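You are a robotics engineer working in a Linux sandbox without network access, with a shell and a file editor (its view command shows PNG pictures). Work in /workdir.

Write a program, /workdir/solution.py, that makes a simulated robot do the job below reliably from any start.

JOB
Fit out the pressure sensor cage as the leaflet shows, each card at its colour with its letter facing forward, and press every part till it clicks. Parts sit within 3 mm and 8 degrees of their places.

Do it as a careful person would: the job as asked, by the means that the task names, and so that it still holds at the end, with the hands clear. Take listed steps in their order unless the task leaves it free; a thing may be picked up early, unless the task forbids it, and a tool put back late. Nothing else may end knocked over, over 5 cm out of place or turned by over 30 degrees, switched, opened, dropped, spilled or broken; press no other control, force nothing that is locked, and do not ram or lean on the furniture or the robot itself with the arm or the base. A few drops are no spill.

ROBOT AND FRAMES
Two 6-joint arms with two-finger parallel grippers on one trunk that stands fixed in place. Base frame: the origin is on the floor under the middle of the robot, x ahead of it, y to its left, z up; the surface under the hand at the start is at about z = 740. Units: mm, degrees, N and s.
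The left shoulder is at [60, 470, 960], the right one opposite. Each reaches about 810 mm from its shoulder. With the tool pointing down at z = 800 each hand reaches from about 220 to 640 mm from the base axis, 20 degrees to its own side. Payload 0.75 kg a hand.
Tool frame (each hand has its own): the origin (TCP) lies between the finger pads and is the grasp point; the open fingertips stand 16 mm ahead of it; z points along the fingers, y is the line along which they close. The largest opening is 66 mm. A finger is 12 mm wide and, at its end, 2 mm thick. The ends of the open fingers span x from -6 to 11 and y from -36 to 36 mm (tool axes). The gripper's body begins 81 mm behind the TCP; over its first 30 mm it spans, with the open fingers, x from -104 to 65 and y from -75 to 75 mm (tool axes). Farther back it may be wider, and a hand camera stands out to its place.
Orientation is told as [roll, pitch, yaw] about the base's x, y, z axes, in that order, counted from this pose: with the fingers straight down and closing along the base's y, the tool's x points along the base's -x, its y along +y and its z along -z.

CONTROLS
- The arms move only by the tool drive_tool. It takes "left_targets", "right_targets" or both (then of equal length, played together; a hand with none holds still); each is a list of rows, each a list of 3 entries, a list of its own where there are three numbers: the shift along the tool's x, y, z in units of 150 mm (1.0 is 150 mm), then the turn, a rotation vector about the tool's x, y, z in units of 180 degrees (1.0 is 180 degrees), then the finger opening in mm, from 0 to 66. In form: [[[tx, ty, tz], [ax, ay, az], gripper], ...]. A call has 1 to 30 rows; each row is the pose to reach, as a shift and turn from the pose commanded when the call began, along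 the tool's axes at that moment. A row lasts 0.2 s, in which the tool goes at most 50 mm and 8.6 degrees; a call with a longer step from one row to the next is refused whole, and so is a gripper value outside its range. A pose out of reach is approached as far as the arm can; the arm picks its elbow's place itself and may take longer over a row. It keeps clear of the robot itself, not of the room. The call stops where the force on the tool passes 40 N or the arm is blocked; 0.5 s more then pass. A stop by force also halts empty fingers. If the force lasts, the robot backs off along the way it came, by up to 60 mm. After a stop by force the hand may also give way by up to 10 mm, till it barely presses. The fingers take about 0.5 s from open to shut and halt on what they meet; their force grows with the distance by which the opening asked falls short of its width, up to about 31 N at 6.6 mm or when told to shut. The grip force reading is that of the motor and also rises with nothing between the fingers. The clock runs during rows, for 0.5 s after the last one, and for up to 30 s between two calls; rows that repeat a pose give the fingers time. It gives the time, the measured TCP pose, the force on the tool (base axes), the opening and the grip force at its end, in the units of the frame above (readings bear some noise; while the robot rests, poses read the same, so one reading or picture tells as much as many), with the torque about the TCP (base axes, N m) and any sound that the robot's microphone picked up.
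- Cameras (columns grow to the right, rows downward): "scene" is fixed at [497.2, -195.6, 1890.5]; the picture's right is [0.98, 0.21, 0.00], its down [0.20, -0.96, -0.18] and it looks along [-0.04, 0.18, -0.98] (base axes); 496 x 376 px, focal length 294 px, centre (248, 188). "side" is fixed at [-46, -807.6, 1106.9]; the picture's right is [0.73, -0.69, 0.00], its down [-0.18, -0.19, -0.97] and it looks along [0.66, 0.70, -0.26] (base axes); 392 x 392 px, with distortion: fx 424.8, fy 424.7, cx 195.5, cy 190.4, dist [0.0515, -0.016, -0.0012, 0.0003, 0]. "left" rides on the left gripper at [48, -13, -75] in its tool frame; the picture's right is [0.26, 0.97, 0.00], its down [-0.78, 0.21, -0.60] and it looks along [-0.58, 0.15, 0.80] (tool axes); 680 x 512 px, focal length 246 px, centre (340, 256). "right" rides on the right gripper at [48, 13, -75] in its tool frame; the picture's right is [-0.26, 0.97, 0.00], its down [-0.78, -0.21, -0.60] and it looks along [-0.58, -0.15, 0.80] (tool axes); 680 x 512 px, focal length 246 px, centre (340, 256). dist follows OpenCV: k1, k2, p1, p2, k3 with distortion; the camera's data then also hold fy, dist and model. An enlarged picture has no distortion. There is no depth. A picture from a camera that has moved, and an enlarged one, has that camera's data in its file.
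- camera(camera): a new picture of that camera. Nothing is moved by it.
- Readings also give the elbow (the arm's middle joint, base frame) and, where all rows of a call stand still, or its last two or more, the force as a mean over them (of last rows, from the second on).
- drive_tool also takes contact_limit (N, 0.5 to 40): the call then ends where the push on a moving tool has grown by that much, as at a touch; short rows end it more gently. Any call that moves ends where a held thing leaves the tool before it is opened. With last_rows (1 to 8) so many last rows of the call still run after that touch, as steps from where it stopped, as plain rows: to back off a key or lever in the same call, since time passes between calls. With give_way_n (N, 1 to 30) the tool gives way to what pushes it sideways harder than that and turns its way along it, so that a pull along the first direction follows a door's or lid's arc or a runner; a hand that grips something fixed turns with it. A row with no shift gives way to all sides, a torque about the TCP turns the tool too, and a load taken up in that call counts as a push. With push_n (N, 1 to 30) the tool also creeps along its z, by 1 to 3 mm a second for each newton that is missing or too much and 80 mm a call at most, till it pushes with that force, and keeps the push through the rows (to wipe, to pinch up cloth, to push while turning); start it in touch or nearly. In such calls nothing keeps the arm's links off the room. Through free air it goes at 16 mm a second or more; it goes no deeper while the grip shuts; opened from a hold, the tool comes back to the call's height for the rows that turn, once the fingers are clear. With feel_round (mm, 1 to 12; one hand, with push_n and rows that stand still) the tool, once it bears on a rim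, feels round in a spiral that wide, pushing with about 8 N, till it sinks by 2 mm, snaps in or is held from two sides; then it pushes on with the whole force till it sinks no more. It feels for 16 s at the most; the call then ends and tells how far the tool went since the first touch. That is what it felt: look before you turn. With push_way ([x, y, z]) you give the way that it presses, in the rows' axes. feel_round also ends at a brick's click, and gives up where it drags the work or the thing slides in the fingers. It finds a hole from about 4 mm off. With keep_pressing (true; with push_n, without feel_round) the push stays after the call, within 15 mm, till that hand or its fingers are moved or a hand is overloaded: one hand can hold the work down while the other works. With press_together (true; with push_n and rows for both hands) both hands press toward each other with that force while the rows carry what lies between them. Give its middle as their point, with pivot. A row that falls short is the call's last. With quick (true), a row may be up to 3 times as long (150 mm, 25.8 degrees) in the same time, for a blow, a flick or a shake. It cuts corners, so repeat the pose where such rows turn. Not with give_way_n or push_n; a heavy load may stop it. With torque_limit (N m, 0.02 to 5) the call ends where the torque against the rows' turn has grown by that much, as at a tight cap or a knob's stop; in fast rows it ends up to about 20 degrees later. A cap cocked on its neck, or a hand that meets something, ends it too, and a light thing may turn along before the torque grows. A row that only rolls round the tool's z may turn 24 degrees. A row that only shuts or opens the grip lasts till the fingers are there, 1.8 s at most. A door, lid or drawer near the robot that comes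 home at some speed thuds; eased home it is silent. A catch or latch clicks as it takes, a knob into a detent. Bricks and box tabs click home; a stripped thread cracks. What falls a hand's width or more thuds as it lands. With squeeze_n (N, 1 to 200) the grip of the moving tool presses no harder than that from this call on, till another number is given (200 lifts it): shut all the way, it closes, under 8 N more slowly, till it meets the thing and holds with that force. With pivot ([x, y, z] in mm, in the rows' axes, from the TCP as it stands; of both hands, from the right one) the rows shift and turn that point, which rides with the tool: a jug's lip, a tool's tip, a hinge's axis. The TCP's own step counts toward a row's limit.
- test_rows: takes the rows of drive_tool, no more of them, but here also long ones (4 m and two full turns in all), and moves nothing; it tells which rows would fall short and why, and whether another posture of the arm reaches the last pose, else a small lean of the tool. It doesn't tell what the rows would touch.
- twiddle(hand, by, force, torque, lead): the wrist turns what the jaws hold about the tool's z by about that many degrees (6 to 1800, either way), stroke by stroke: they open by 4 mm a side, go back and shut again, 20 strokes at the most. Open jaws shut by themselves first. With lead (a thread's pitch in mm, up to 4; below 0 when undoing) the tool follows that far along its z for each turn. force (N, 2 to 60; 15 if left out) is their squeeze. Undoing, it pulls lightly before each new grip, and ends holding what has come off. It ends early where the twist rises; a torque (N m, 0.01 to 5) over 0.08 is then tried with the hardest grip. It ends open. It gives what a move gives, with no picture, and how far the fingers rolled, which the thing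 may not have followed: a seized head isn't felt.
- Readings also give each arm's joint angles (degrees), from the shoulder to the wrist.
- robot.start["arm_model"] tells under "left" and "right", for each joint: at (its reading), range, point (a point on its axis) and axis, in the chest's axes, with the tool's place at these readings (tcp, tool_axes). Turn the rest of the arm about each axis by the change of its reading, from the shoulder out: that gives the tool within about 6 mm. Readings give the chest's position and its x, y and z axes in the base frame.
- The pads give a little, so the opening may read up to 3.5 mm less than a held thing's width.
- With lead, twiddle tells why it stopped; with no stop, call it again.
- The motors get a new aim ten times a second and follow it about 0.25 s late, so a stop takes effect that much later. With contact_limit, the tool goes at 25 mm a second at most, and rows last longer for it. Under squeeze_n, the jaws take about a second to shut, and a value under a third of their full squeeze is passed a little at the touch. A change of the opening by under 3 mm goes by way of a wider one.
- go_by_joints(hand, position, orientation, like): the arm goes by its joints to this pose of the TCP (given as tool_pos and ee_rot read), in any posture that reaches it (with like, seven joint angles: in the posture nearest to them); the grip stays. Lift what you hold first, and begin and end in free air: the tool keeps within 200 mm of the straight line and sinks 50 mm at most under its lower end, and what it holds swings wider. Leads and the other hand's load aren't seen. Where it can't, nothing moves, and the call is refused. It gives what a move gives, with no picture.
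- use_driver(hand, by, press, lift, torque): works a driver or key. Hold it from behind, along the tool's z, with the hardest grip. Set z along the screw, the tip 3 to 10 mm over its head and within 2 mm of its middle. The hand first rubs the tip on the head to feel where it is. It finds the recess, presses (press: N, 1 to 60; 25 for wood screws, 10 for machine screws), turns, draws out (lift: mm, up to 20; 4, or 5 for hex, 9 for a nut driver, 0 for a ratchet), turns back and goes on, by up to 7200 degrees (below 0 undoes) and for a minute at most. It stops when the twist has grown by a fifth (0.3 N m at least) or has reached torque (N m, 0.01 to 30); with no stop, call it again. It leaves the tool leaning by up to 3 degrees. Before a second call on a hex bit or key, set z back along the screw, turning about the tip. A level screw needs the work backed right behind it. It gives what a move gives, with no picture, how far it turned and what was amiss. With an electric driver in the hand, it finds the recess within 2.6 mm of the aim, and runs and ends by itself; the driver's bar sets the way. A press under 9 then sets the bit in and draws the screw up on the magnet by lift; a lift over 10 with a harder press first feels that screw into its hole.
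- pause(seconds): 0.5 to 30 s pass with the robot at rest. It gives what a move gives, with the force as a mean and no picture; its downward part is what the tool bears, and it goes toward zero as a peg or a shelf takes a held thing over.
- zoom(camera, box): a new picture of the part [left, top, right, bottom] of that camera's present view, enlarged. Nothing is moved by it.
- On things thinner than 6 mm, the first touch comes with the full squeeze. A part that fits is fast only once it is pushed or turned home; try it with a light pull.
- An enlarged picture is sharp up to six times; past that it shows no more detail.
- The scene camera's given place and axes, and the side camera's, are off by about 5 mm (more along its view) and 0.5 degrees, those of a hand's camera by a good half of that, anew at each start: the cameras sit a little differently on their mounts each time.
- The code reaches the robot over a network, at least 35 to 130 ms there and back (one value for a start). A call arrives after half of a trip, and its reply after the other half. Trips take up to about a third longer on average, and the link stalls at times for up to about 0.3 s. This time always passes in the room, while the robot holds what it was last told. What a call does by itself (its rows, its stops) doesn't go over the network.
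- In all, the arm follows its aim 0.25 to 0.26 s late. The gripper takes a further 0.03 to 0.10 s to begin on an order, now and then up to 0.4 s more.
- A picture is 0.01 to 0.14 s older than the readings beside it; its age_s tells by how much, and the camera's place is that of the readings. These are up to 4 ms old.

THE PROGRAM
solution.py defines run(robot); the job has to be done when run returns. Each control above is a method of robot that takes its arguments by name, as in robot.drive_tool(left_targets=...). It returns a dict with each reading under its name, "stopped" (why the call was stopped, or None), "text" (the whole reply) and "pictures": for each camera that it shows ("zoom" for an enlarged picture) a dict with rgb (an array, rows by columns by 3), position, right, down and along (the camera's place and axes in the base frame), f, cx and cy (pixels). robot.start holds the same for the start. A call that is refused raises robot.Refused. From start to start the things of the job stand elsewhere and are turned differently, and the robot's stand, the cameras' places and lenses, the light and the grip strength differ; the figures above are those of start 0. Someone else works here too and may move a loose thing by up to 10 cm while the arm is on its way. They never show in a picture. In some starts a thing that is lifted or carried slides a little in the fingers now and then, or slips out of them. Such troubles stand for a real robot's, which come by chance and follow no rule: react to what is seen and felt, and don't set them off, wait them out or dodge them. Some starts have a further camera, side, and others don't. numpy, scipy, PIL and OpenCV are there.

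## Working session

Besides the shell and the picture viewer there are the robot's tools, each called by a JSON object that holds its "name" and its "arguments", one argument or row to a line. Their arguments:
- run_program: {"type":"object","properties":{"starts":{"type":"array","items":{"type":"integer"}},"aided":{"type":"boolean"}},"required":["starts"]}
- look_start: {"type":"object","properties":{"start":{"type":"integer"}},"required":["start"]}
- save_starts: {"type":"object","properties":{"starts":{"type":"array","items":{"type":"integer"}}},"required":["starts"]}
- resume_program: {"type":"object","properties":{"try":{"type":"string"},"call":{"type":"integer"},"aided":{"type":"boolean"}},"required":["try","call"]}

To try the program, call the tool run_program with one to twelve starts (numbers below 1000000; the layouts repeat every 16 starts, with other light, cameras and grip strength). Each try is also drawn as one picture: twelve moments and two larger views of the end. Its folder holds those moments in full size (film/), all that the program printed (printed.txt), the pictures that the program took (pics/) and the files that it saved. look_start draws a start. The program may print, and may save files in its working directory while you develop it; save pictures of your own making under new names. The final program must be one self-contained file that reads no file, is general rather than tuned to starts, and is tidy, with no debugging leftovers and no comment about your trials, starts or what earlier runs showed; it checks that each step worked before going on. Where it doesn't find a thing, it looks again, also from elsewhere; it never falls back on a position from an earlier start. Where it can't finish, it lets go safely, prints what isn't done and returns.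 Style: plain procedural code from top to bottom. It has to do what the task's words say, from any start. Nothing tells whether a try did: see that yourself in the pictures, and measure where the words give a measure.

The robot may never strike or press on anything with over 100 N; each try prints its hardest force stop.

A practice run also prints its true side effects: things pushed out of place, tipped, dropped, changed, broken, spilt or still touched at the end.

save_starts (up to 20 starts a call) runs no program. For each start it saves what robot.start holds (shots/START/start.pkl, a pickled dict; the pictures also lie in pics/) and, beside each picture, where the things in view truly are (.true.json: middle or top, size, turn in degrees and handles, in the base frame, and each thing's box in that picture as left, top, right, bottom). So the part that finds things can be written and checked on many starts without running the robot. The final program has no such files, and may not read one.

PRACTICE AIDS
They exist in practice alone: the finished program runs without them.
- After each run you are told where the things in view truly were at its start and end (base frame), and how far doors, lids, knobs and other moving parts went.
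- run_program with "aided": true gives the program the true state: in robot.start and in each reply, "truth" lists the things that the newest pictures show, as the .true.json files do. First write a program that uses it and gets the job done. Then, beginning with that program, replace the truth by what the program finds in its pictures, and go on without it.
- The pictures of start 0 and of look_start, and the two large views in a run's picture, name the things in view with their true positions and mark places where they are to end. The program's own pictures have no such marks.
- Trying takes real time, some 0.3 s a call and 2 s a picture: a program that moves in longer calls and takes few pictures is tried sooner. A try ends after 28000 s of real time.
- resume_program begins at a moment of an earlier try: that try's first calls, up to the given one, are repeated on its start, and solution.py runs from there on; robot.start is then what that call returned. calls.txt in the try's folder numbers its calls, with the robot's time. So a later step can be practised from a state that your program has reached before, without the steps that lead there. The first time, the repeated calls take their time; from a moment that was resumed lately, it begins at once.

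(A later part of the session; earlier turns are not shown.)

```bash
cd /workdir; cat src/70_plan.py src/80_handle.py
```

```text
# ---------------------------------------------------------------- choosing how to hold and where to set down

SPARE = 12.0  # how much wider than a thing the fingers come at it
RELEASE = 7.0  # how much wider they open to let go of it
STOP_COST = 30.0  # for setting a part down and taking it anew
HULL = hand_points(0)[ConvexHull(hand_points(0)).vertices]  # the outermost points of the shut hand


def holds_on(model, grips):
    """Every way to hold the model: the tool's poses in its frame, the widths and the costs."""
    holds = []
    for (centre, axis, width, cost), side, angle in product(grips, (1, -1), range(-180, 180, 5)):
        along = turn(axis * angle) @ -Z
        R = np.c_[np.cross(side * axis, along), side * axis, along]
        for depth, extra in ((8, 0), (5, 3), (2.5, 7)):
            T = pose(centre - R @ (3, 0, 16 - depth), R)
            if distances(model, apply(T, hand_points(round(width + 4)))).min() > 1.5:
                holds.append((T, width, cost + extra))
    return [np.array(column) for column in zip(*holds)]


def posture_costs(arm, tools):
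    """How awkward each of the tool's poses is; without end where the arm can't come to it."""
    q, tilt, span = joints_of(arm, tools), angle_between(tools[:, :3, 2], -Z), span_of(arm, tools)
    twist, pitch, roll = np.abs(q[:, 3:]).T
    cost = (0.1 * tilt + (tilt / 22) ** 2 + 25 * np.abs(tools[:, 2, 1]) + 2 * (roll / 110) ** 2 + (twist / 70) ** 2
            + (np.maximum(span - 566, 0) / 8) ** 2)
    for failed in bot.failed_grips:
        near = norm(tools[:, :3, 3] - failed[:3, 3], axis=1) < 20
        cost += 25 * near * (angle_between(tools[:, :3, 2], failed[:3, 2]) < 14)
    reached = (np.maximum(span, span_of(arm, pose(30 * Z) @ tools)) < SPAN) & (q[:, 2] < 150)
    reached &= (twist < 150) & (pitch > 12) & (pitch < 120) & (roll < 165) & (tilt < 66.5) & (np.abs(tools[:, 2, 1]) < 0.55)
    return np.where(reached, cost, np.inf)


def room_cost(room):
    return np.where(room > 1.5, 0.6 * np.maximum(7.5 - room, 0) ** 2, np.inf)


def options_at(arm, holds, place, turns, spare, ignored):
    """For each hold on a thing at this place: the cost and the tool's pose, with the best of the thing's turns."""
    count, openings = len(holds[0]), np.tile(holds[1], len(turns)) + spare
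    tools = np.vstack([place @ flat_pose(0, 0, 0, spin) @ holds[0] for spin in turns])
    over_table = np.min(tools[:, 2, :3] @ HULL.T, 1) - np.abs(tools[:, 2, 1]) * openings / 2 + tools[:, 2, 3] - TABLE
    postures = posture_costs(arm, tools)
    least = postures + room_cost(over_table) + 0.1
    costs, best = np.full(count, np.inf), np.zeros((count, 4, 4))
    for k in np.argsort(least)[:np.isfinite(least).sum()]:
        if least[k] < costs[k % count]:
            cost = postures[k] + room_cost(room_at(arm, tools[k], swept_points(round(openings[k])), ignored))
            if cost < costs[k % count]:
                costs[k % count], best[k % count] = cost, tools[k]
    return costs, best


def seat_costs(tools, seat):
    """A seat is hard to hit with a hand that leans far, or whose camera sees it at a flat angle."""
    eyes = tools[:, :3, 3] + tools[:, :3, :3] @ (48, 0, -75)
    return (np.maximum(angle_between(eyes - seat[:3, 3], Z) - 40, 0) ** 2 / 6
            + np.maximum(angle_between(tools[:, :3, 2], -Z) - 50, 0) ** 2 / 9)


def footprint(thing, T):
    return apply(T, thing.model["corners"]) * (1, 1, 0) + (TABLE + 4) * Z


def free_places(part, now, barred=None):
    """Places on the bare table where the part can wait, upright or lying as it does now: near each arm and between them."""
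    grid = np.mgrid[270:520:25, -450:451:25].reshape(2, -1).T
    steady = [rest for rest in part.rests if rest[2, 2] > -0.5]
    rests = [part.rests[0], min(steady, key=lambda rest: angle_between(rest[2, :3], now[2, :3]))]
    places = []
    for rest in rests[:1 if rests[0] is rests[1] else 2]:
        alike = len(part.turns) if abs(rest[2, 2]) > 0.9 else 1
        for wish, yaw in product(((340, 300), (340, -300), (430, 0)), np.arange(0, 360 / alike, 30)):
            for x, y in grid[np.argsort(norm(grid - wish, axis=1))[:90]]:
                T = flat_pose(x, y, TABLE, yaw) @ rest
                if gap_to_things(footprint(part, T), [part]) > 35 and not (barred and barred(part, T)):
                    places.append(T)
                    break
    return places


def plan_step(part, goal, barred=None):
    """The first move on the cheapest way to the goal: the arm, the hold, its width and both tool poses.

    With barred (a test of a place), the move only takes the part to a place that is not barred.
    """
    def options(place, spare):
        both = [options_at(arm, part.holds, place, part.turns, spare, [part]) for arm in bot.arms]
        return [np.concatenate(column) for column in zip(*both)]

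    def ambiguous(place):  # which end of the terminal block has the screws shows only when it stands
        return part.name == "terminal block" and place[2, 2] < 0.8

    part.holds = part.holds or holds_on(part.model, part.grips)
    own, direct = np.tile(part.holds[2], len(bot.arms)), np.inf if barred or ambiguous(part.pose) else 0
    (taking, tools), places, ends = options(part.pose, SPARE), [goal], [options(goal, RELEASE)]
    ends[0][0] += seat_costs(ends[0][1], goal)
    totals = (taking + own + ends[0][0] + direct)[None]
    if totals.min() > STOP_COST + 12:
        places += free_places(part, part.pose, barred)
        ends += [options(place, SPARE) for place in places[1:]]
        costs = np.array([end[0] for end in ends])
        steps = np.array([np.min(costs + own + row, axis=1) for row in costs]) + STOP_COST
        steps[[ambiguous(place) for place in places], 0] = np.inf
        onward = np.min(steps + np.r_[0, steps[1:, 0]], axis=1)[1:]
        totals = taking + own + costs + np.r_[direct, np.minimum(onward, 999) if barred else onward][:, None]
    place, k = np.unravel_index(totals.argmin(), totals.shape)
    if not np.isfinite(totals[place, k]):
        return None
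    arm, hold = divmod(k, len(part.holds[0]))
    return SimpleNamespace(arm=bot.arms[arm], hold=part.holds[0][hold], width=part.holds[1][hold], final=place == 0,
                           start=tools[k], end=ends[place][1][k], cost=totals[place, k])


# ---------------------------------------------------------------- taking and setting down

PADS, TIPS = np.array([(3.0, 0, 8), (3.0, 0, 16)])  # the middles of the grip and of the fingertips, in the tool frame


def look_at(arm, thing, span=12, view=None):
    """Corrects the pose of a resting thing from the hand's picture; tells whether it was seen there."""
    view = view or hand_view(arm, corners_of(thing), span + 4)
    if arm.held is not None:
        view = {**view, "covers": view["covers"] + [(arm.held.model, inv(arm.mount) @ arm.hold)]}
    round_part = len(thing.turns) > 2 and abs(thing.pose[2, 2]) > 0.9
    guesses = turned(thing, thing.pose, (0,) if round_part else (0, -4, 4, -8, 8))
    fit = fit_resting(view, thing, guesses, span, lean=1.5)
    if fit.share < 0.75:
        fit = likeliest([fit] + [refine(view, thing, T, 7, *((2, 1.5) if thing.big else (4, 4))) for T in (thing.pose, fit.pose)])
    put(thing, fit.pose if fit.share > 0.55 else thing.pose, sure=fit.share > 0.55)
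    return thing.sure


def look_at_held(arm, view=None):
    """Corrects how the part lies between the fingers; tells whether it was seen there."""
    model = arm.held.model
    view = view or hand_view(arm, apply(tool_pose(arm) @ arm.hold, model["corners"]), 10)
    slides = [(0, 0, 0)] + list(product((-6, 0, 6), (-3, 3, 9), range(-30, 31, 10)))
    best, hold = 0.5, None
    for x, z, angle in slides:
        guess = pose(PADS + (x, 0, z), turn(angle * Y)) @ pose(-PADS) @ arm.hold
        prior, spread = inv(arm.mount) @ guess, spread_of(guess, (3, 0.7, 3), (1.5, 5, 1.5))
        fit = fit_pose(view, model, prior, prior, spread, 4, view["covers"])
        share = fit.share - 0.05 * (z != 0)
        if share > best:
            best, hold = share, arm.mount @ fit.pose
        if z == 0 and share > 0.8:
            break
    arm.hold = arm.hold if hold is None else hold
    return hold is not None


def approach(arm, thing, hold, opening):
    """Looks at the thing from just short of the hold, then brings the open fingers there."""
    make_way_for(arm)
    for _ in range(3):
        expected = thing.pose @ hold
        travel(arm, within_reach(arm, expected @ pose(-BACK_OFF * Z)), opening)
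        if not look_at(arm, thing):
            raise Trouble(f"the {thing.name} is not where it was")
        goal = thing.pose @ hold
        if norm((goal - expected)[:3, 3]) < 7:
            break
    if span_of(arm, goal) > SPAN + 5:
        raise Trouble(f"the {thing.name} lies too far for this hold")
    thing.sure = False
    for short, across, height in ((27, 2.5, 4), (15, 1.5, 3), (0, 1.2, 1.2)):
        T, point = goal @ pose(-short * Z), TIPS if short else PADS
        move(arm, T, speed=60)
        settle(arm, T, point, across, height, tries=4)
        if norm(miss_of(arm, T, point)) > (2.5 if touching(arm) else 4 + short / 5):
            back_off(arm)
            raise Trouble(f"the fingers did not get round the {thing.name}")


def back_off(arm, start=None):
    move(arm, within_reach(arm, (tool_pose(arm) if start is None else start) @ pose(-BACK_OFF * Z)), speed=100)


def let_go(arm, spare):
    """Opens the fingers by at least so much, and more where there is room, and draws them back."""
    T, part, arm.held = tool_pose(arm), arm.held, None
    roomy = [more for more in (14, 10) if room_for(apply(T, hand_points(round(arm.width + more))), [part]) > 4]
    set_opening(arm, min(66, arm.width + max(roomy + [spare])))
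    back_off(arm, T)


def grip(arm, thing, hold, width):
    """Shuts the fingers on the thing; a hold that fails is remembered, so that another one is tried next."""
    bot.failed_grips.append(thing.pose @ hold)
    approach(arm, thing, hold, width + SPARE)
    arm.width = width
    set_opening(arm, 0, rows=4)
    if not -4 < gap_of(arm) - width < 2:
        let_go(arm, SPARE + max(0, gap_of(arm) - width))
        raise Trouble(f"the fingers missed the {thing.name}")
    bot.failed_grips.pop()


def take(part, step):
    """Grips and lifts the part as the step says; gives the pose in which the step leaves the part."""
    arm = step.arm
    grip(arm, part, inv(part.pose) @ step.start, step.width)
    arm.held, arm.hold, arm.origin, arm.clicks = part, inv(step.hold), (part.pose, tool_pose(arm)), bot.clicks
    put(part, None)
    move(arm, within_reach(arm, pose(24 * Z) @ tool_pose(arm)), speed=80)
    return step.end @ arm.hold


def option_for(arm, place, spare):
    """The cost and the tool's pose for bringing the held part to the place."""
    costs, tools = options_at(arm, (inv(arm.hold)[None], [arm.width], None), place, arm.held.turns, spare, [arm.held])
    return costs[0], tools[0]


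def suited(arm, place, planned, spare):
    """The place, turned anew if the tool can't come to it as planned any more."""
    change = to_six(inv(planned) @ place @ inv(arm.hold))
    if norm(change[:3]) < 12 and norm(change[3:]) < 7:
        return place
    cost, tool = option_for(arm, place, spare)
    if not np.isfinite(cost):
        raise Trouble(f"the {arm.held.name} has to be taken anew")
    return tool @ arm.hold


def set_down(arm, place, goal):
    """Lowers the held part onto the table, with the tool near the goal, and lets go of it."""
    part = arm.held
    middle = apply(inv(goal), middle_of(part, place))
    travel(arm, pose(5 * Z) @ goal, speed=120)
    settle(arm, pose(5 * Z) @ goal, middle, 3, 3, tries=2)
    for _ in range(6):
        if dip(arm, middle, 5) < 1 and miss_of(arm, goal, middle)[2] < 3:
            break
    put(part, pose(miss_of(arm, goal, middle) * (1, 1, 0)) @ place, sure=False)
    let_go(arm, SPARE + 4)
    look_at(arm, part)
    part.sure = False


def stage(arm, place):
    """Carries the held part to a place where it can wait or be taken anew."""
    planned = place @ inv(arm.hold)
    travel(arm, within_reach(arm, pose(25 * Z) @ planned))
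    look_at_held(arm)
    place = suited(arm, place, planned, SPARE)
    set_down(arm, place, place @ inv(arm.hold))


def fitted():
    return [part for part in bot.parts if part.seated]


def clicked(arm):
    """Whether a click was heard since the hand took its part."""
    return bot.clicks > arm.clicks


def loose():
    """Whether a latch of the fitted parts was heard to let go and not to take again."""
    return bot.clicks - bot.pops < len(fitted())


def leave_in_seat(arm):
    part = arm.held
    put(part, None if bot.cage.pose is None else bot.cage.pose @ part.seat)
    part.seated = True
    push(arm, arm.hold[:3, 3], -1.5 * Z)
    let_go(arm, RELEASE)


def free_hand(arm):
    """Ends whatever hold the hand has: a part that has not clicked goes onto a free place, or back where it was."""
    part = arm.held
    if part is not None and clicked(arm):
        arm.width = gap_of(arm)
        leave_in_seat(arm)
    elif part is not None and gap_of(arm) > 2.5:
        arm.width = gap_of(arm)
        look_at_held(arm)
        options = [option_for(arm, place, SPARE) for place in free_places(part, tool_pose(arm) @ arm.hold)]
        cost, goal = min(options + [(1e9, None)], key=lambda option: option[0])
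        set_down(arm, *(arm.origin if goal is None else (goal @ arm.hold, goal)))
    elif part is not None:
        part.last = tool_pose(arm)[:3, 3] * (1, 1, 0) + TABLE * Z
        arm.held = None
        set_opening(arm, SPARE)
    elif arm.opening == 0:
        let_go(arm, RELEASE)
```

```bash
cd /workdir; cat src/85_fit.py src/88_cage.py src/90_job.py
```

```text
# ---------------------------------------------------------------- fitting a part


def line_up(arm, spin):
    """Brings the held part over its seat, looking at it and at the cage on the way down; gives the seat's pose."""
    part, cage = arm.held, bot.cage
    top = max(corners_of(thing)[:, 2].max() for thing in bot.things if thing is cage or thing.seated)
    high = top + 16 > (cage.pose @ part.seat)[2, 3] + part.depth + 22
    for _ in range(5):
        seat = cage.pose @ part.seat @ spin
        planned = seat @ inv(arm.hold)
        travel(arm, within_reach(arm, pose(Z * (top + 16 - seat[2, 3] if high else part.depth + 14)) @ planned))
        view = hand_view(arm, np.vstack([corners_of(cage), apply(tool_pose(arm) @ arm.hold, part.model["corners"])]), 14)
        if not look_at_held(arm, view if high else None):
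            raise Trouble(f"the {part.name} is not seen between the fingers")
        seen = look_at(arm, cage, view=view)
        locate(cage)
        make_way_for(arm)
        seat = suited(arm, cage.pose @ part.seat @ spin, planned, RELEASE - 3)
        spin = inv(cage.pose @ part.seat) @ seat
        steady = seen and norm((seat @ inv(arm.hold) - planned)[:3, 3]) < 8
        if steady and not high:
            return seat
        high = not steady
    raise Trouble(f"the {part.name} does not come to rest over its seat")


def rub(arm, foot):
    """Slides the foot round on the rim under the light push that it has; the arm gives more across than along itself."""
    q, along = read_joints(arm), unit((tool_pose(arm)[:3, 3] - arm.shoulder) * (1, 1, 0))
    J = jacobian(arm, q, apply(tool_of(arm, q), foot))
    shifts = [size * (3 * np.cos(a) * along + 6 * np.sin(a) * np.cross(Z, along))
              for size, a in zip(np.r_[np.linspace(0.5, 1, 11), 0], np.arange(12) * np.pi / 3)]
    drive(arm, [arm.aim + np.linalg.lstsq(J, np.r_[shift, 0, 0, 0], rcond=1e-3)[0] for shift in shifts], free=False)


def enter(arm, rim, reach):
    """Dips the held part into its seat; rim is the tool's pose at the first touch. Tells whether it went in."""
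    foot = arm.hold[:3, 3]
    arc = arc_of(arm, foot) / arc_of(arm, foot)[2]
    move(arm, pose(3.5 * arc) @ rim, speed=60, rest=0)
    for _ in range(5):
        miss, twist = miss_of(arm, rim, foot), turn_of(tool_pose(arm) @ inv(rim))
        if norm(miss - miss[2] * arc) + abs(np.radians(twist[2])) * reach < 0.8 and 1.8 < miss[2] < 6.5:
            break
        nudge(arm, pose(3.5 * arc) @ rim, foot)
    rubbed = False
    for depth in (5.5, 5, 6, 6, 6):
        sank, height = dip(arm, foot, depth), miss_of(arm, rim, foot)[2]
        stalled = sank < 0.7 and height < 2.5
        if height < -2.8 or (stalled and rubbed):
            break
        if stalled:
            rub(arm, foot)
            rubbed = True
    return miss_of(arm, rim, foot)[2] < -2.8


def press_home(arm, home):
    """Eases the part down to its latch, then gives it firm pushes, as it latches deepest at speed."""
    foot = arm.hold[:3, 3]
    if miss_of(arm, home, foot)[2] > 9:
        move(arm, pose(miss_of(arm, home, foot) * (0.5, 0.5, 0) + 5.5 * Z) @ home, speed=40, free=False)
    for force in (7, 11):
        if miss_of(arm, home, foot)[2] > 9.5 and not clicked(arm):
            push(arm, foot, -force * Z)
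    for more in (0, 4):
        if miss_of(arm, home, foot)[2] < 9.5 and not clicked(arm):
            push(arm, foot, -(arm.held.force + more) * Z)


def stands_in_seat(part, T):
    seen = inv(bot.cage.pose @ part.seat) @ T
    return norm(seen[:2, 3]) < 3 and seen[2, 3] < min(9, part.depth - 3) and angle_between(seen[:3, 2], Z) < 8


def lift_out(arm, home):
    foot = arm.hold[:3, 3]
    push(arm, foot, 0 * Z)
    for more in (8, 16, 26):
        if miss_of(arm, home, foot)[2] < arm.held.depth + 3:
            move(arm, pose((arm.held.depth + more) * Z) @ home, speed=50, free=False)


def thumb(part, force):
    """Presses on the top of a part in its seat with the shut fingertips, which leaves it free to settle."""
    axis = np.outer(np.arange(0, 80, 0.2), Z)
    top = axis[distances(part.model, axis) < 0][-1]
    holds = np.array([pose(top + 3 * Z, tilted(heading, tilt, 0)) @ pose(-TIPS)
                      for heading in range(0, 360, 30) for tilt in range(0, 45, 10)])
    locate(bot.cage)
    place = bot.cage.pose @ part.seat
    costs = [options_at(arm, (holds, [3] * len(holds), None), place, [0], 0, [part])[0] for arm in bot.arms]
    side, k = np.unravel_index(np.argmin(costs), np.shape(costs))
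    if np.isfinite(costs[side][k]):
        arm = bot.arms[side]
        approach(arm, part, holds[k], 3)
        above = tool_pose(arm)
        push(arm, TIPS, -force * Z)
        push(arm, TIPS, 0 * Z)
        back_off(arm, above)
    return True


def finish_seat(arm):
    """Lets go of the part in its seat; where it has not clicked, presses it with the fingertips."""
    part = arm.held
    leave_in_seat(arm)
    part.seated = clicked(arm) or (look_at(arm, part, 8) and stands_in_seat(part, part.pose))
    for more in (0, 4, 8):
        if part.seated and not clicked(arm):
            persist(thumb, part, part.force + more, tries=1)
    part.seated = clicked(arm)


def fit_in(arm, place):
    """Puts the held part into its seat, feeling for it in a widening spiral, and presses it home."""
    part, next_look = arm.held, 0
    reach = 0 if len(part.turns) > 2 else part.model["bounds"][1, :2].max()
    for k in range(16):
        if k >= next_look:
            place, next_look = line_up(arm, pose(R=(inv(bot.cage.pose @ part.seat) @ place)[:3, :3])), k + 4
        size = 0.6 * np.sqrt(max(k - 1, 0))
        twist = np.degrees(0.6 * size * np.sin(1.7 * k) / reach) if reach else 0
        home = place @ flat_pose(size * np.cos(2.4 * k), size * np.sin(2.4 * k), 0, twist) @ inv(arm.hold)
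        entered = enter(arm, pose(part.depth * place[:3, 2]) @ home, reach)
        if entered:
            press_home(arm, home)
        if clicked(arm) or (entered and look_at_held(arm) and look_at(arm, bot.cage)
                            and stands_in_seat(part, tool_pose(arm) @ arm.hold)):
            return finish_seat(arm)
        if entered or miss_of(arm, home, arm.hold[:3, 3])[2] > part.depth + 2.5 or k == 15:
            lift_out(arm, home)
            next_look = 0
    raise Trouble(f"the {part.name} does not go in")


def secure():
    """Mends a latch that has let go: presses the lock bar, the weakest, then fits it anew, then presses the others."""
    bar = bot.bar
    if bar.seated and loose():
        persist(thumb, bar, bar.force, tries=2)
    if bar.seated and loose():
        bar.seated, bar.sure = False, bar.pose is not None
        persist(advance, bar)
    for part in fitted()[::-1]:
        if part is not bar and loose():
            persist(thumb, part, part.force, tries=2)
    bot.doubt, bot.pops = bot.doubt or loose(), bot.clicks - len(fitted())


def move_aside(part, barred):
    """Takes a loose part to a place that is not barred; tells whether there was a way."""
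    step = plan_step(part, bot.work @ part.seat, barred)
    if step is not None:
        stage(step.arm, take(part, step))
    return step is not None


def make_room(part):
    """Takes away the nearest loose part that may keep the fingers from this one."""
    def near(other, T):
        return distances(part.model, apply(inv(part.pose) @ T, other.model["corners"])).min()

    others = [other for other in bot.parts if other is not part and not other.seated and other.pose is not None]
    for other in sorted(others, key=lambda other: near(other, other.pose)):
        if near(other, other.pose) < 60:
            locate(other)
            if part.pose is None or move_aside(other, lambda other, T: near(other, T) < 90):
                return
    put(part, None)
    raise Trouble(f"there is no way to take the {part.name}")


def advance(part):
    """Makes one move toward the part's seat; tells whether the part is seated."""
    if part.seated:
        return True
    locate(bot.cage)
    locate(part)
    step = plan_step(part, bot.cage.pose @ part.seat)
    if step is None:
        make_room(part)
    elif step.final:
        fit_in(step.arm, take(part, step))
    else:
        stage(step.arm, take(part, step))
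    return part.seated


# ---------------------------------------------------------------- moving the cage
# Where it stands, the hands reach the cage only at a slant, so it is drawn near for the work and pushed back after it.


def in_the_way(part, T):
    """Whether the part at T lies on the cage's way to the work place."""
    ends = [apply(bot.cage.pose, list(product((-80, 0), (-165, 165), [0]))),
            apply(bot.work, list(product((-90, 75), (-185, 185), [0])))]
    way = cv2.convexHull(np.vstack(ends)[:, :2].astype(np.float32))
    return any(cv2.pointPolygonTest(way, point, False) >= 0 for point in footprint(part, T)[::5, :2].tolist())


def clear_the_way():
    """Takes one part off the cage's way; tells whether the way was clear."""
    for part in bot.parts:
        if part.pose is not None and in_the_way(part, part.pose):
            locate(part)
            if in_the_way(part, part.pose) and move_aside(part, in_the_way):
                return False
    return True


def haul(arm, T):
    """Slides the cage with the hand till the tool is at the pose, making up for what the joints give."""
    way, left, stalls = -unit(miss_of(arm, T, TIPS) * (1, 1, 0)), np.inf, 0
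    push(arm, TIPS, 8 * way)
    for stride in [12, 12] + [30] * 20:
        q, miss = read_joints(arm), miss_of(arm, T, TIPS)
        before, left = left, -miss @ way
        stalls += before - left < 3
        if left < 8 or stalls > 3 or loose():
            break
        ahead = tool_of(arm, between(arm, q, joints_for(arm, T), min(1, stride / left)))
        step = joints_of(arm, pose(Z * (np.clip(miss[2], -3, 3) - miss[2])) @ ahead) - q
        if not drive(arm, list(np.linspace(arm.aim, arm.aim + step, 4)[1:]), free=False):
            break
    push(arm, TIPS, 0 * Z)


def near_enough(T, limit):
    return norm((bot.cage.pose - T)[:2, 3]) < limit and abs(wrap(yaw_of(bot.cage.pose) - yaw_of(T))) < 20


def cheapest_pull(holds, shares):
    """The arm, the hold on the cage, its width and the place that it reaches, at one of these shares of the way."""
    cage = bot.cage
    way = bot.work[:3, 3] - cage.pose[:3, 3]
    places = [flat_pose(*(cage.pose[:2, 3] + share * way[:2]), TABLE, (1 - share) * yaw_of(cage.pose)) for share in shares]
    costs = np.array([holds[2] + options_at(arm, holds, cage.pose, [0], SPARE, [])[0]
                      + [30 * k + options_at(arm, holds, place, [0], SPARE, bot.things)[0] for k, place in enumerate(places)]
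                      for arm in bot.arms])
    side, stop, k = np.unravel_index(costs.argmin(), costs.shape)
    return (bot.arms[side], holds[0][k], holds[1][k], places[stop]) if np.isfinite(costs.min()) else None


def plan_draw():
    """The cage is drawn by a divider; where these are too far, its farther end is first drawn a little by its pin."""
    cage = bot.cage
    points = product((-12, 5, 24), (53.5, 20.5, -12.5, -45.5), (28, 32))
    cage.holds = cage.holds or holds_on(cage.model, [((x, y, z), Y, 13.5, 0.3 * abs(y) + 3 * (z - 28)) for x, y, z in points])
    pins = [((PIN_X, y, 48.5), turn(angle * Z) @ Y, 6, -5 * y * cage.pose[0, 1])
            for y in (PIN_Y, -PIN_Y) for angle in range(-60, 61, 20)]
    pull = cheapest_pull(cage.holds, (1, 0.7, 0.4)) or cheapest_pull(holds_on(cage.model, pins), [0.15])
    if pull is None:
        put(cage, None)
        raise Trouble("there is no way to take hold of the cage")
    return pull


def draw_cage_near():
    """Draws the cage toward the work place; tells whether it is there."""
    cage = bot.cage
    locate(cage)
    if near_enough(bot.work, 30):
        return True
    if not clear_the_way():
        return False
    arm, hold, width, place = plan_draw()
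    grip(arm, cage, hold, width)
    hold = inv(cage.pose) @ tool_pose(arm)
    haul(arm, place @ hold)
    put(cage, level(tool_pose(arm) @ inv(hold)), sure=False)
    let_go(arm, RELEASE)
    return look_at(arm, cage, 25) and near_enough(bot.work, 30)


def plan_push(goal):
    """The arm and its holds, with the fingertips at the cage's front wall, at the beginning and at the end of the push."""
    holds = np.array([pose((-42, 0, 21), tilted(0, tilt, 0)) @ pose(-TIPS) for tilt in range(10, 60, 5)])
    options = holds, np.full(len(holds), 60), None
    costs = np.array([[options_at(arm, options, place, [0], 0, ignored)[0] for place, ignored in
                       ((bot.cage.pose, []), (goal, bot.things))] for arm in bot.arms])
    side = costs.min(2).sum(1).argmin()
    if not np.isfinite(costs[side].min(1).sum()):
        raise Trouble("there is no way to push the cage")
    return bot.arms[side], *holds[costs[side].argmin(1)]


def push_cage_back():
    """Pushes the cage back with the open fingertips on its front wall; tells whether it is where it stood."""
    cage = bot.cage
    secure()
    locate(cage)
    if near_enough(bot.home, 35):
        return True
    way = (bot.home - cage.pose)[:2, 3]
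    goal = flat_pose(*bot.home[:2, 3], TABLE, np.clip(np.degrees(np.arctan2(way[1], way[0])), -12, 12))
    arm, first, last = plan_push(goal)
    approach(arm, cage, first, 60)
    haul(arm, goal @ last)
    put(cage, flat_pose(*apply(tool_pose(arm), TIPS)[:2], TABLE, yaw_of(goal)) @ pose(38 * X), sure=False)
    move(arm, pose(-12 * X) @ tool_pose(arm), speed=60)
    back_off(arm)
    return look_at(arm, cage, 25) and near_enough(bot.home, 35)


# ---------------------------------------------------------------- the job


def set_up(robot):
    bot.robot, bot.reading = robot, robot.start
    bot.arms = [new_arm(name, robot.start) for name in ("left", "right")]
    bot.cage, bot.parts = new_thing("cage", cage_model(), "grey"), new_parts()
    bot.boards = [new_thing("parts board", board_model(side), "board", side=side) for side in (1, -1)]
    bot.things, bot.bar = [bot.cage] + bot.boards + bot.parts, bot.parts[len(SLOT_Y)]
    bot.clicks, bot.pops, bot.doubt, bot.vain_looks, bot.failed_grips = 0, 0, False, [], []
    bot.leaflet = bot.home = bot.work = None


def learn_arm(arm, board):
    """Finds how the hand's camera is mounted and how the arm errs; tells whether that worked."""
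    if bot.cage.pose is None:
        search(bot.cage)
    if bot.cage.pose is None:
        raise Trouble("the cage is not to be found")
    bot.home = bot.cage.pose if bot.home is None else bot.home
    make_way_for(arm)
    if arm.mount is MOUNT[arm.name] and not measure_mount(arm, bot.robot.start["pictures"][arm.name]):
        measure_mount(arm, ask("camera", camera=arm.name)["pictures"][arm.name])
    if calibrate(arm, board):
        return True
    put(bot.cage, None)
    put(board, None)
    return False


def choose_work_place():
    survey()
    locate(bot.cage)
    bot.work = flat_pose(338, np.clip(0.7 * bot.cage.pose[1, 3], -45, 45), TABLE)
    return True


def free_hands():
    for arm in bot.arms:
        free_hand(arm)
    make_way_for(None)
    return True


def persist(step, *arguments, tries=12):
    """Repeats the step till it tells that it is done, freeing the hands after any trouble."""
    for _ in range(tries):
        try:
            for arm in bot.arms:
                free_hand(arm)
            if step(*arguments):
                return True
        except Trouble as trouble:
            print(f"Trouble: {trouble}.")
    return False


def run(robot):
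    set_up(robot)
    ready = (all(persist(learn_arm, arm, board, tries=4) for arm, board in zip(bot.arms, bot.boards))
             and persist(choose_work_place, tries=3) and persist(draw_cage_near, tries=20))
    for part in bot.parts:
        ready = ready and persist(advance, part)
        secure()
    back = bot.work is None or persist(push_cage_back, tries=5)
    secure()
    persist(free_hands, tries=3)
    undone = [f"the {part.name} is not fitted" for part in bot.parts if not part.seated]
    if bot.doubt:
        undone.append("a fitted part was heard to come loose")
    if not back:
        undone.append("the cage is not back where it stood")
    print("Not done: " + "; ".join(undone) + "." if undone else "All parts are fitted and have clicked.")
```

```bash
cd /workdir; cat src/60_look.py src/65_find.py
```

```text
# ---------------------------------------------------------------- looking with a hand

ERROR_SPREAD = np.r_[[2.0] * 6, [5] * 3, [0.5] * 3, [3] * 3, [1] * 3]
BEST_VIEW = unit((-0.27, 0, 0.96))  # from a hand's camera, just past the fingertips


def middle_of(thing, T=None):
    return apply(thing.pose if T is None else T, thing.model["bounds"].mean(0))


def corners_of(thing):
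    return apply(thing.pose, thing.model["corners"])


def put(thing, T, sure=True):
    """Notes a thing's pose (None where it is unknown); seated parts go with the cage."""
    thing.pose, thing.sure = T, sure and T is not None
    if T is not None:
        thing.last = middle_of(thing)
    for part in bot.parts if thing is bot.cage else ():
        if part.seated:
            part.pose = None if T is None else T @ part.seat


def zoom_on(camera, lens, points, margin):
    """An enlarged view of the points (base frame) and of margin mm round them."""
    seen = apply(inv(lens["pose"]), points)
    pixels = lens["size"] / 2 + lens["f"] * seen[:, :2] / np.maximum(seen[:, 2:], 20)
    border = margin * lens["f"] / max(np.median(seen[:, 2]), 20)
    low, high = np.clip([pixels.min(0) - border, pixels.max(0) + border], 0, lens["size"])
    half = lens["size"] * np.clip(np.max((high - low) / lens["size"]), 1 / 6, 1) / 2
    centre = np.clip((low + high) / 2, half, lens["size"] - half)
    box = [int(round(edge)) for edge in np.r_[centre - half, centre + half]]
    reply = ask("camera", camera=camera) if half[0] > 0.45 * lens["size"][0] else ask("zoom", camera=camera, box=box)
    return {**make_view(reply["pictures"].get("zoom") or reply["pictures"][camera]), "pose": lens["pose"], "covers": []}


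def hand_view(arm, points, margin):
    view = zoom_on(arm.name, {**LENS, "pose": tool_pose(arm) @ arm.mount}, points, margin)
    view["covers"] = [(finger_model(round(gap_of(arm))), inv(arm.mount))]
    return view


def covers_of(view, thing, T):
    """What may hide the thing at T in the view, as models with their poses in the camera's frame."""
    size = norm(np.ptp(thing.model["bounds"], axis=0)) / 2
    near = [t for t in bot.things if t is not thing and t.pose is not None
            and distances(t.model, apply(inv(t.pose), [middle_of(thing, T)]))[0] < size + 110]
    return view["covers"] + [(t.model, inv(view["pose"]) @ t.pose) for t in near]


def spread_of(R, shifts, turns):
    """The covariance of a pose with these deviations along and about the axes that R takes it to."""
    both = np.kron(np.eye(2), R[:3, :3])
    return both.T @ np.diag(np.r_[shifts, turns] ** 2) @ both


def refine(view, thing, T, reach, height, lean):
    """Fits the thing from the pose T, whose height (mm) and lean (degrees) are known that well."""
    start, spread = inv(view["pose"]) @ T, spread_of(T, (15, 15, height), (lean, lean, 10))
    fit = fit_pose(view, thing.model, start, start, spread, reach, covers_of(view, thing, T))
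    fit.pose = view["pose"] @ fit.pose
    return fit


def fit_resting(view, thing, guesses, span, height=2.0, lean=0.7):
    """Fits a thing that rests like one of the guesses, up to span mm from it."""
    grain = np.clip(span / 25, 0.7, 2.5)
    found = search_pose(view, thing.model, guesses, span, covers_of(view, thing, guesses[0]), grain)
    return refine(view, thing, (found + guesses)[0], 2.5 * grain + 1.5, height, lean)


def turned(thing, T, yaws):
    """The pose turned about the upright through the thing's middle."""
    middle = middle_of(thing, T)
    return [flat_pose(*middle, yaw) @ pose(-middle) @ T for yaw in yaws]


def measure_mount(arm, picture):
    """Finds how the camera sits on the hand from the open fingertips in its picture."""
    view, given = make_view(picture), inv(MOUNT[arm.name])
    spread = np.diag([1.5, 1.5, 2.5, 0.2, 0.2, 0.2]) ** 2
    starts = [given @ pose(d) for d in product((-3, 0, 3), (-3, 0, 3), (-4, 0, 4))]
    fit = max((fit_pose(view, tip_model(), T, given, spread, 2.5) for T in starts), key=lambda fit: fit.share)
    if fit.share > 0.8:
        arm.mount = inv(fit.pose)
    return fit.share > 0.8


def adjoint(T):
    """Takes a small shift and turn from the frame T to the frame that T is given in."""
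    R = T[:3, :3]
    return np.block([[R, np.radians(np.cross(T[:3, 3], R.T).T)], [np.zeros((3, 3)), R]])


def add_sight(arm, thing, T, information):
    """Notes where a big flat thing stood in the hand's picture, and corrects the arm's error by all such notes.

    Gives the worst disagreement among them, in standard deviations.
    """
    seen = inv(tool_pose(arm)) @ T
    covariance = adjoint(seen) @ inv(information + 1e-5 * np.eye(6)) @ adjoint(seen).T + np.diag([0.6] * 3 + [0.15] * 3) ** 2
    arm.sights.append((read_joints(arm), seen, np.linalg.cholesky(inv(covariance)).T, thing.stay))
    stays = list({id(sight[3]): sight[3] for sight in arm.sights}.values())

    def residuals(x):
        places = {id(stay): place for stay, place in zip(stays, x[18:].reshape(-1, 3))}
        misses = [x[:18] / ERROR_SPREAD] + [(places[id(stay)] - stay.place) / stay.doubt for stay in stays]
        for q, seen, whiten, stay in arm.sights:
            x0, y0, yaw = places[id(stay)]
            misses.append(whiten @ to_six(inv(true_tool(arm, q, x[:18])) @ flat_pose(x0, y0, TABLE, yaw) @ inv(seen)))
        return np.concatenate(misses)

    rough = least_squares(residuals, np.concatenate([arm.error] + [stay.place for stay in stays]), method="lm")
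    solution = least_squares(residuals, rough.x, loss="soft_l1", f_scale=2, max_nfev=10)
    arm.error = solution.x[:18]
    put(thing, tool_pose(arm) @ seen)
    return np.abs(solution.fun[18:]).max()


def new_stay(thing, doubt):
    """Begins a time in which the thing stands still, at a place known to within the doubt (mm)."""
    thing.stay = SimpleNamespace(place=np.r_[thing.pose[:2, 3], yaw_of(thing.pose)], doubt=doubt * np.array([1, 1, 0.15]))


def level(T):
    return flat_pose(*T[:2, 3], TABLE, yaw_of(T))


def tilted(heading, tilt, roll):
    """Tool axes: leaning by the tilt toward the heading, with the camera turned by the roll from behind."""
    return about(2, heading) @ about(1, -tilt) @ about(2, roll) @ DOWN


def heading_to(arm, point):
    return np.degrees(np.arctan2(*(point - arm.shoulder)[1::-1]))


def viewpoint(arm, point, distance, tilt, roll):
    """A tool pose whose camera has the point in good view, leaning more where the arm is too short."""
    for lean in range(tilt, 60, 5):
        R = tilted(heading_to(arm, point), lean, roll * np.sign(arm.shoulder[1]))
        T = pose(point - R @ (arm.mount[:3, 3] + distance * BEST_VIEW), R)
        if span_of(arm, T) < SPAN - 8:
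            break
    T = within_reach(arm, T)
    cramped = distance < 400 and room_for(apply(T, carried_points(arm, 66))) < 25
    return viewpoint(arm, point, distance + 30, tilt, roll) if cramped else T


def calibrate(arm, board):
    """Learns the arm's error by looking at its board and at the cage in several postures; tells whether the looks agree."""
    arm.sights, arm.error, misfit = [], np.zeros(18), np.inf
    board = bot.cage if board.pose is None else board
    for thing, distance, tilt, roll in ((board, 370, 5, 0), (board, 330, 25, -60), (board, 330, 15, 75),
                                        (bot.cage, 300, 15, 110), (bot.cage, 270, 10, 45), (bot.cage, 300, 35, -20)):
        travel(arm, viewpoint(arm, thing.pose[:3, 3], distance, tilt, roll))
        margin, span, height, lean = (20, 25, 5, 1.5) if len(arm.sights) > 2 else (45, 50, 15, 4)
        view = hand_view(arm, corners_of(thing), margin)
        guesses = turned(thing, level(thing.pose), (0, -3, 3, -6, 6))
        fit = fit_resting(view, thing, guesses, span, height, lean)
        if fit.share > 0.6:
            misfit = add_sight(arm, thing, fit.pose, fit.information)
    return len(arm.sights) > 4 and misfit < 5


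# ---------------------------------------------------------------- finding things on the table

CELL = 2.0
PLAN = np.dstack([*np.mgrid[190:880:CELL, -660:660:CELL], np.full((345, 660), TABLE + 15)])  # a grid over the table


def scene_view():
    """The scene camera's picture at four times its size, sharp where it shows the table."""
    picture = ask("camera", camera="scene")["pictures"]["scene"]
    axes = Rotation.from_matrix(np.transpose([picture[key] for key in ("right", "down", "along")])).as_matrix()
    camera, (height, width) = pose(picture["position"], axes), picture["rgb"].shape[:2]
    rgb = cv2.resize(picture["rgb"], None, fx=4, fy=4, interpolation=cv2.INTER_CUBIC)
    tiles = project(make_view(picture), apply(inv(camera), PLAN[15:-25, 30:-30])) * 4 // (width, height)
    for i, j in np.unique(np.clip(tiles, 0, 3).reshape(-1, 2), axis=0).astype(int).tolist():
        box = [i * width // 4, j * height // 4, (i + 1) * width // 4, (j + 1) * height // 4]
        tile = ask("zoom", camera="scene", box=box)["pictures"]["zoom"]["rgb"]
        rgb[j * height:(j + 1) * height, i * width:(i + 1) * width] = cv2.resize(tile, (width, height))
    return {**make_view({"rgb": rgb, **{key: 4 * picture[key] for key in ("f", "cx", "cy")}}), "pose": camera, "covers": []}


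def cropped(view, point, radius):
    """The piece of the view within so many mm of the point."""
    seen = apply(inv(view["pose"]), point)
    half = radius * view["f"] / max(seen[2], 30)
    size = view["rgb"].shape[1::-1]
    low = np.clip(project(view, seen) - half, 0, np.subtract(size, 16)).astype(int)
    high = np.clip(project(view, seen) + half, low + 16, size).astype(int)
    return {**view, "rgb": view["rgb"][low[1]:high[1], low[0]:high[0]], "c": view["c"] - low}


def seen_from_above(view):
    """The logarithms of the view's colours on the table's grid, with the table (and what isn't shown) at grey 140."""
    pixels = project(view, apply(inv(view["pose"]), PLAN)).astype(np.float32)
    plan = cv2.remap(view["rgb"], pixels, None, cv2.INTER_LINEAR, borderMode=cv2.BORDER_REPLICATE)
    shown = np.all((pixels > 0) & (pixels < view["rgb"].shape[1::-1]), axis=2)
    bare = shown.copy()
    for thing in [bot.cage] + bot.boards:
        if thing.pose is not None:
            bare &= ~shadow_of(view, corners_of(thing))
    table = np.median(plan[bare], axis=0) if bare.sum() > 100 else 140
    return np.log(25 + np.where(shown[..., None], plan * 140 / table, 140)).astype(np.float32)


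def shadow_of(view, points):
    """The cells of the grid that a body with these corners covers in the view."""
    eye = view["pose"][:3, 3]
    cells = (eye + (points - eye) * (PLAN[0, 0, 2] - eye[2]) / np.minimum(points[:, 2:] - eye[2], -20) - PLAN[0, 0]) / CELL
    mask = np.zeros(PLAN.shape[:2], np.uint8)
    return cv2.fillConvexPoly(mask, cv2.convexHull(cells[:, 1::-1].round().astype(np.int32)), 1) > 0


def busyness(plan):
    """Near 1 where the plan has edges."""
    return np.minimum(cv2.morphologyEx(plan.mean(2), cv2.MORPH_GRADIENT, np.ones((3, 3))) / 0.3, 1)


def leaflet_cells(plan):
    """The leaflet is the busiest stretch of its width at the back of the table."""
    x, y = PLAN[..., 0], PLAN[..., 1]
    middle = y[0, np.convolve(busyness(plan)[x[:, 0] > 790].mean(0), np.ones(int(450 / CELL)), "same").argmax()]
    return (x > 735) & (np.abs(y - middle) < 215 + 0.2 * (x - 735))


def unexplained(view, thing):
    """For each cell of the grid: 0 where it shows what could be taken for the thing, little where that is likely."""
    free = 1.0 - bot.leaflet

    def dim(T, xs, ys, zs, left):
        free[shadow_of(view, apply(T, list(product(xs, ys, zs))))] *= left

    for other in [bot.cage] + bot.parts:
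        if other.pose is not None:
            landing = (other is bot.cage or other.seated) and other.colour != thing.colour and not thing.big
            free[shadow_of(view, corners_of(other))] *= 0.7 * landing
    patches = [(colour, -44, y) for colour, y in SLOT_Y.items()] + [("orange", SLOT_X, SOCKET_Y), ("black", SLOT_X, -SOCKET_Y)]
    for colour, x, y in patches if bot.cage.pose is not None else ():
        dim(bot.cage.pose, (x - 16, x + 16), (y - 16, y + 16), (PLATE_TOP, SOCKET_TOP), 0.2 if colour == thing.colour else 1)
    for board in (b for b in bot.boards if b.pose is not None):
        dim(board.pose, (-118, -103), (-57, 57), [BOARD_TOP], 0.3)
        dim(board.pose, (-78, -52), (-68, -42), (BOARD_TOP, 26), 0.3 if board.side < 0 else 1)
    for arm in bot.arms if not view["covers"] else ():
        free[shadow_of(view, apply(tool_pose(arm), np.vstack([hand_points(66), hand_points(66) - 120 * Z])))] = 0
    for point, colour in bot.vain_looks:
        dim(pose(point), (-16, 16), (-16, 16), [0], 0.3 if colour == thing.colour else 1)
    return free


def likely_spots(plan, free, thing):
    """Where the plan has patches of the thing's colour: (likeness, point) pairs, the best first."""
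    wanted = np.log(np.add(SHADE[thing.colour], 25))
    lighter = plan.mean(2) - wanted.mean()
    tint, wanted = plan - plan.mean(2, keepdims=True), wanted - wanted.mean()
    if norm(wanted) > 0.2:
        paler = np.log(norm(tint, axis=2) / norm(wanted) + 0.01)
        like = np.exp(-(angle_between(tint, wanted) / 20) ** 2 - (paler / 0.75) ** 2 - (lighter / 0.7) ** 2)
    else:
        like = np.exp(-(norm(tint - wanted, axis=2) / 0.22) ** 2 - (lighter / 0.5) ** 2)
    if thing is bot.cage:
        like *= 2 * busyness(plan)
    elif thing.colour == "white":
        narrow, wide = (cv2.morphologyEx(lighter.astype(np.float32), cv2.MORPH_OPEN, np.ones((k, k))) for k in (3, 15))
        like *= np.clip((narrow - wide - 0.03) / 0.15, 0, 1)
    sides = np.sort(np.ptp(thing.model["bounds"], axis=0)) / CELL
    size = 1.3 * sides[1] if thing.big else sides[:2].mean()
    like = cv2.GaussianBlur(like * free, (0, 0), 0.3 * size)
    peaks = np.argwhere((like == cv2.dilate(like, np.ones((int(1.3 * size),) * 2))) & (like > 0.1))
    spots = [(like[i, j], PLAN[i, j]) for i, j in peaks if PLAN[i, j, 1] * thing.side >= 0]
    return sorted(spots, key=lambda pair: -pair[0])[:10]


def floor_at(point):
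    """The height of the table or the board at the point."""
    boards = [board for board in bot.boards if board.pose is not None]
    return TABLE + BOARD_TOP * any(np.all(np.abs(apply(inv(b.pose), point)[:2]) < (121, 131)) for b in boards)


def yaw_step(thing):
    return np.clip(400 / thing.model["radius"], 3, 15)


def recognise(view, thing, spot, span):
    """Fits the thing near the spot in each way that it can rest; gives the likeliest fit."""
    big, eye = thing.big, view["pose"][:3, 3]
    view = cropped(view, spot, span + 1.3 * thing.model["radius"] + 10)
    fits = []
    for rest in thing.rests:
        middle, upright = middle_of(thing, rest), rest[2, 2] > 0.9
        height = (TABLE if big else floor_at(spot)) + middle[2]
        T = pose(eye + (spot - eye) * (height - eye[2]) / (spot[2] - eye[2]) - middle) @ rest
        sweep = 90 if big else 360 / len(thing.turns) if abs(rest[2, 2]) > 0.9 else 360
        for yaws in np.array_split(np.arange(-sweep / 2, sweep / 2, yaw_step(thing)), 1 + (sweep > 180)):
            fit = fit_resting(view, thing, turned(thing, T, yaws), span, 3, 0.4 if big else 2)
            fit.evidence -= 0 if upright else 0.1 * abs(fit.evidence)
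            fits.append(fit)
    if thing.pose is not None:
        fits.append(fit_resting(view, thing, [thing.pose], span, 3, 0.4 if big else 2))
        fits[-1].evidence += 4
    return likeliest(fits)


def ground_behind(view, spot, thing):
    """The point that the view shows at the spot if the thing is left out: on the table or on another thing."""
    eye = view["pose"][:3, 3]
    ray = [spot + (eye - spot) * (z - spot[2]) / (eye[2] - spot[2]) for z in TABLE + np.arange(120, -1, -4)]
    return next(point for point in ray if room_for(point[None], [thing]) < 4)


def recognise_fallen(view, thing, spot, span):
    """Fits the thing near the spot in any attitude, as it may lean on other things; gives the likeliest fit."""
    eye, ground, model = view["pose"][:3, 3], ground_behind(view, spot, thing), thing.model
    if len(thing.turns) > 2:
        leans, step = [turn(angle * Y) for angle in range(0, 181, 15)], 15
    else:
        leans = [turn(Y * np.degrees(np.arccos(1 - (k + 0.5) / 45))) @ turn(Z * 137.5 * k) for k in range(90)]
        step = max(1.5 * yaw_step(thing), 8)
    guesses = []
    for R in leans:
        T = pose(R=R) @ pose(-model["bounds"].mean(0))
        height = min(-apply(T, model["corners"])[:, 2].min() - 4, 40)
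        guesses += turned(thing, pose(ground + (eye - ground) * height / (eye - ground)[2]) @ T, np.arange(0, 360, step))
    view, grain = cropped(view, ground, span + 1.3 * model["radius"] + 10), np.clip(model["radius"] / 25, 1.2, 3)
    fits = [refine(view, thing, T, 3.5 * grain, 15, 12) for T in search_pose(view, model, guesses, span, (), grain)[:60]]
    fits = sorted(fits, key=lambda fit: -fit.evidence)[:8]
    return likeliest(refine(view, thing, fit.pose, reach, 10, 8) for fit in fits for reach in (2 * grain, 4 * grain))


def find_things(view):
    """Gives a pose to each missing thing that the view shows well enough, and hints for where to look closer."""
    plan = seen_from_above(view)
    if bot.leaflet is None:
        bot.leaflet = leaflet_cells(plan)
    missing = [t for t in bot.things if t.pose is None and not t.seated and not any(t is arm.held for arm in bot.arms)]
    missing.sort(key=lambda thing: thing.colour == "white")
    for _, group in groupby(missing, key=lambda thing: id(thing.model)):
        group, found = list(group), []
        thing = group[0]
        span = 70 if thing.big else 0.3 * min(thing.model["radius"], 70) + 4
        spots = likely_spots(plan, unexplained(view, thing), thing)
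        grounds = [ground_behind(view, spot, thing) for _, spot in spots]
        for (like, spot), ground in zip(spots, grounds):
            on_cage = bot.cage.pose is not None and distances(bot.cage.model, apply(inv(bot.cage.pose), [spot]))[0] < 3
            if not on_cage and (len(found) < len(group) or like ** 0.3 > found[len(group) - 1][0]):
                fit = recognise(view, thing, spot, span)
                if fit.share * like ** 0.3 > 0.45:
                    found = sorted(found + [(fit.share * like ** 0.3, fit.pose)], key=lambda pair: -pair[0])
                    found = [a for k, a in enumerate(found)
                             if all(norm(middle_of(thing, a[1]) - middle_of(thing, b[1])) > 17 for b in found[:k])]
        for thing in group:
            ranks = [like / (1 + norm(spot - thing.last) / 250) for like, spot in spots]
            thing.hints = [grounds[k] + 10 * Z for k in np.argsort(ranks)[::-1][:2]]
        for thing, (_, T) in zip(group, found):
            put(thing, level(T) if thing.big else T, sure=False)
            if thing.big:
                new_stay(thing, 25 if view["covers"] else 3)


def survey():
    """Brings all poses up to date from the scene camera."""
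    make_way_for(None)
    view = scene_view()
    for thing in bot.things:
        if thing.pose is not None and not thing.seated:
            piece = cropped(view, middle_of(thing), thing.model["radius"] + 25)
            if fit_resting(piece, thing, [thing.pose], 12).share < 0.5:
                put(thing, None)
    find_things(view)


def go_and_view(point, distance, roll):
    """Takes the nearer empty hand to where it sees the point, and gives that arm."""
    arm = min(bot.arms, key=lambda arm: (arm.held is not None, norm(point - arm.shoulder)))
    make_way_for(arm)
    travel(arm, viewpoint(arm, point, distance, 5, roll), 66)
    return arm


def inspect(thing, spot):
    """Sees from close by exactly where and how the thing lies; where one look leaves doubt, two have to agree."""
    views, fits = [], []
    for roll in (0, 120):
        arm = go_and_view(spot, 300 if thing.big else 230, roll)
        views.append(hand_view(arm, [spot], norm(np.ptp(thing.model["bounds"], axis=0)) / 2 + 30))
        fits.append(recognise(views[-1], thing, spot, 25))
        if fits[-1].share > (0.65 if thing.big else 0.82):
            return put(thing, fits[-1].pose)
    fits += [] if thing.big else [recognise_fallen(view, thing, spot, 35) for view in views]
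    pairs = [[refine(view, thing, fit.pose, 4, 3, 2) for view in views] for fit in fits]
    one, other = max(pairs, key=lambda pair: pair[0].evidence + pair[1].evidence)
    apart = norm(middle_of(thing, one.pose) - middle_of(thing, other.pose))
    if min(one.share, other.share) > 0.5 and one.share + other.share > 1.25 and apart < 6:
        return put(thing, likeliest([one, other]).pose)
    bot.vain_looks += [] if thing.big else [(spot, thing.colour)]
    put(thing, None)


def search(thing):
    """Looks for a missing thing with the scene camera, then with the hands, outward from where it last was."""
    spots = [np.array([x, y, TABLE]) for x in (290, 470, 650) for y in (-480, -250, 0, 250, 480)]
    spots = sorted(spots, key=lambda spot: norm(spot - thing.last))
    for spot, roll in [(None, 0), (thing.last, 0), (thing.last, 120)] + [(spot, 0) for spot in spots]:
        if spot is None:
            survey()
        else:
            find_things(hand_view(go_and_view(spot, 330, roll), [spot], 400 if thing.big else 140))
        for hint in () if thing.big else thing.hints:
            if thing.pose is None:
                inspect(thing, hint)
        if thing.pose is not None:
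            return


def locate(thing):
    """Makes sure of a thing's pose."""
    for _ in range(4):
        if thing.pose is None:
            search(thing)
        if thing.pose is None:
            break
        if not thing.sure:
            inspect(thing, thing.last)
        if thing.sure:
            return
    raise Trouble(f"the {thing.name} is not to be found")
```

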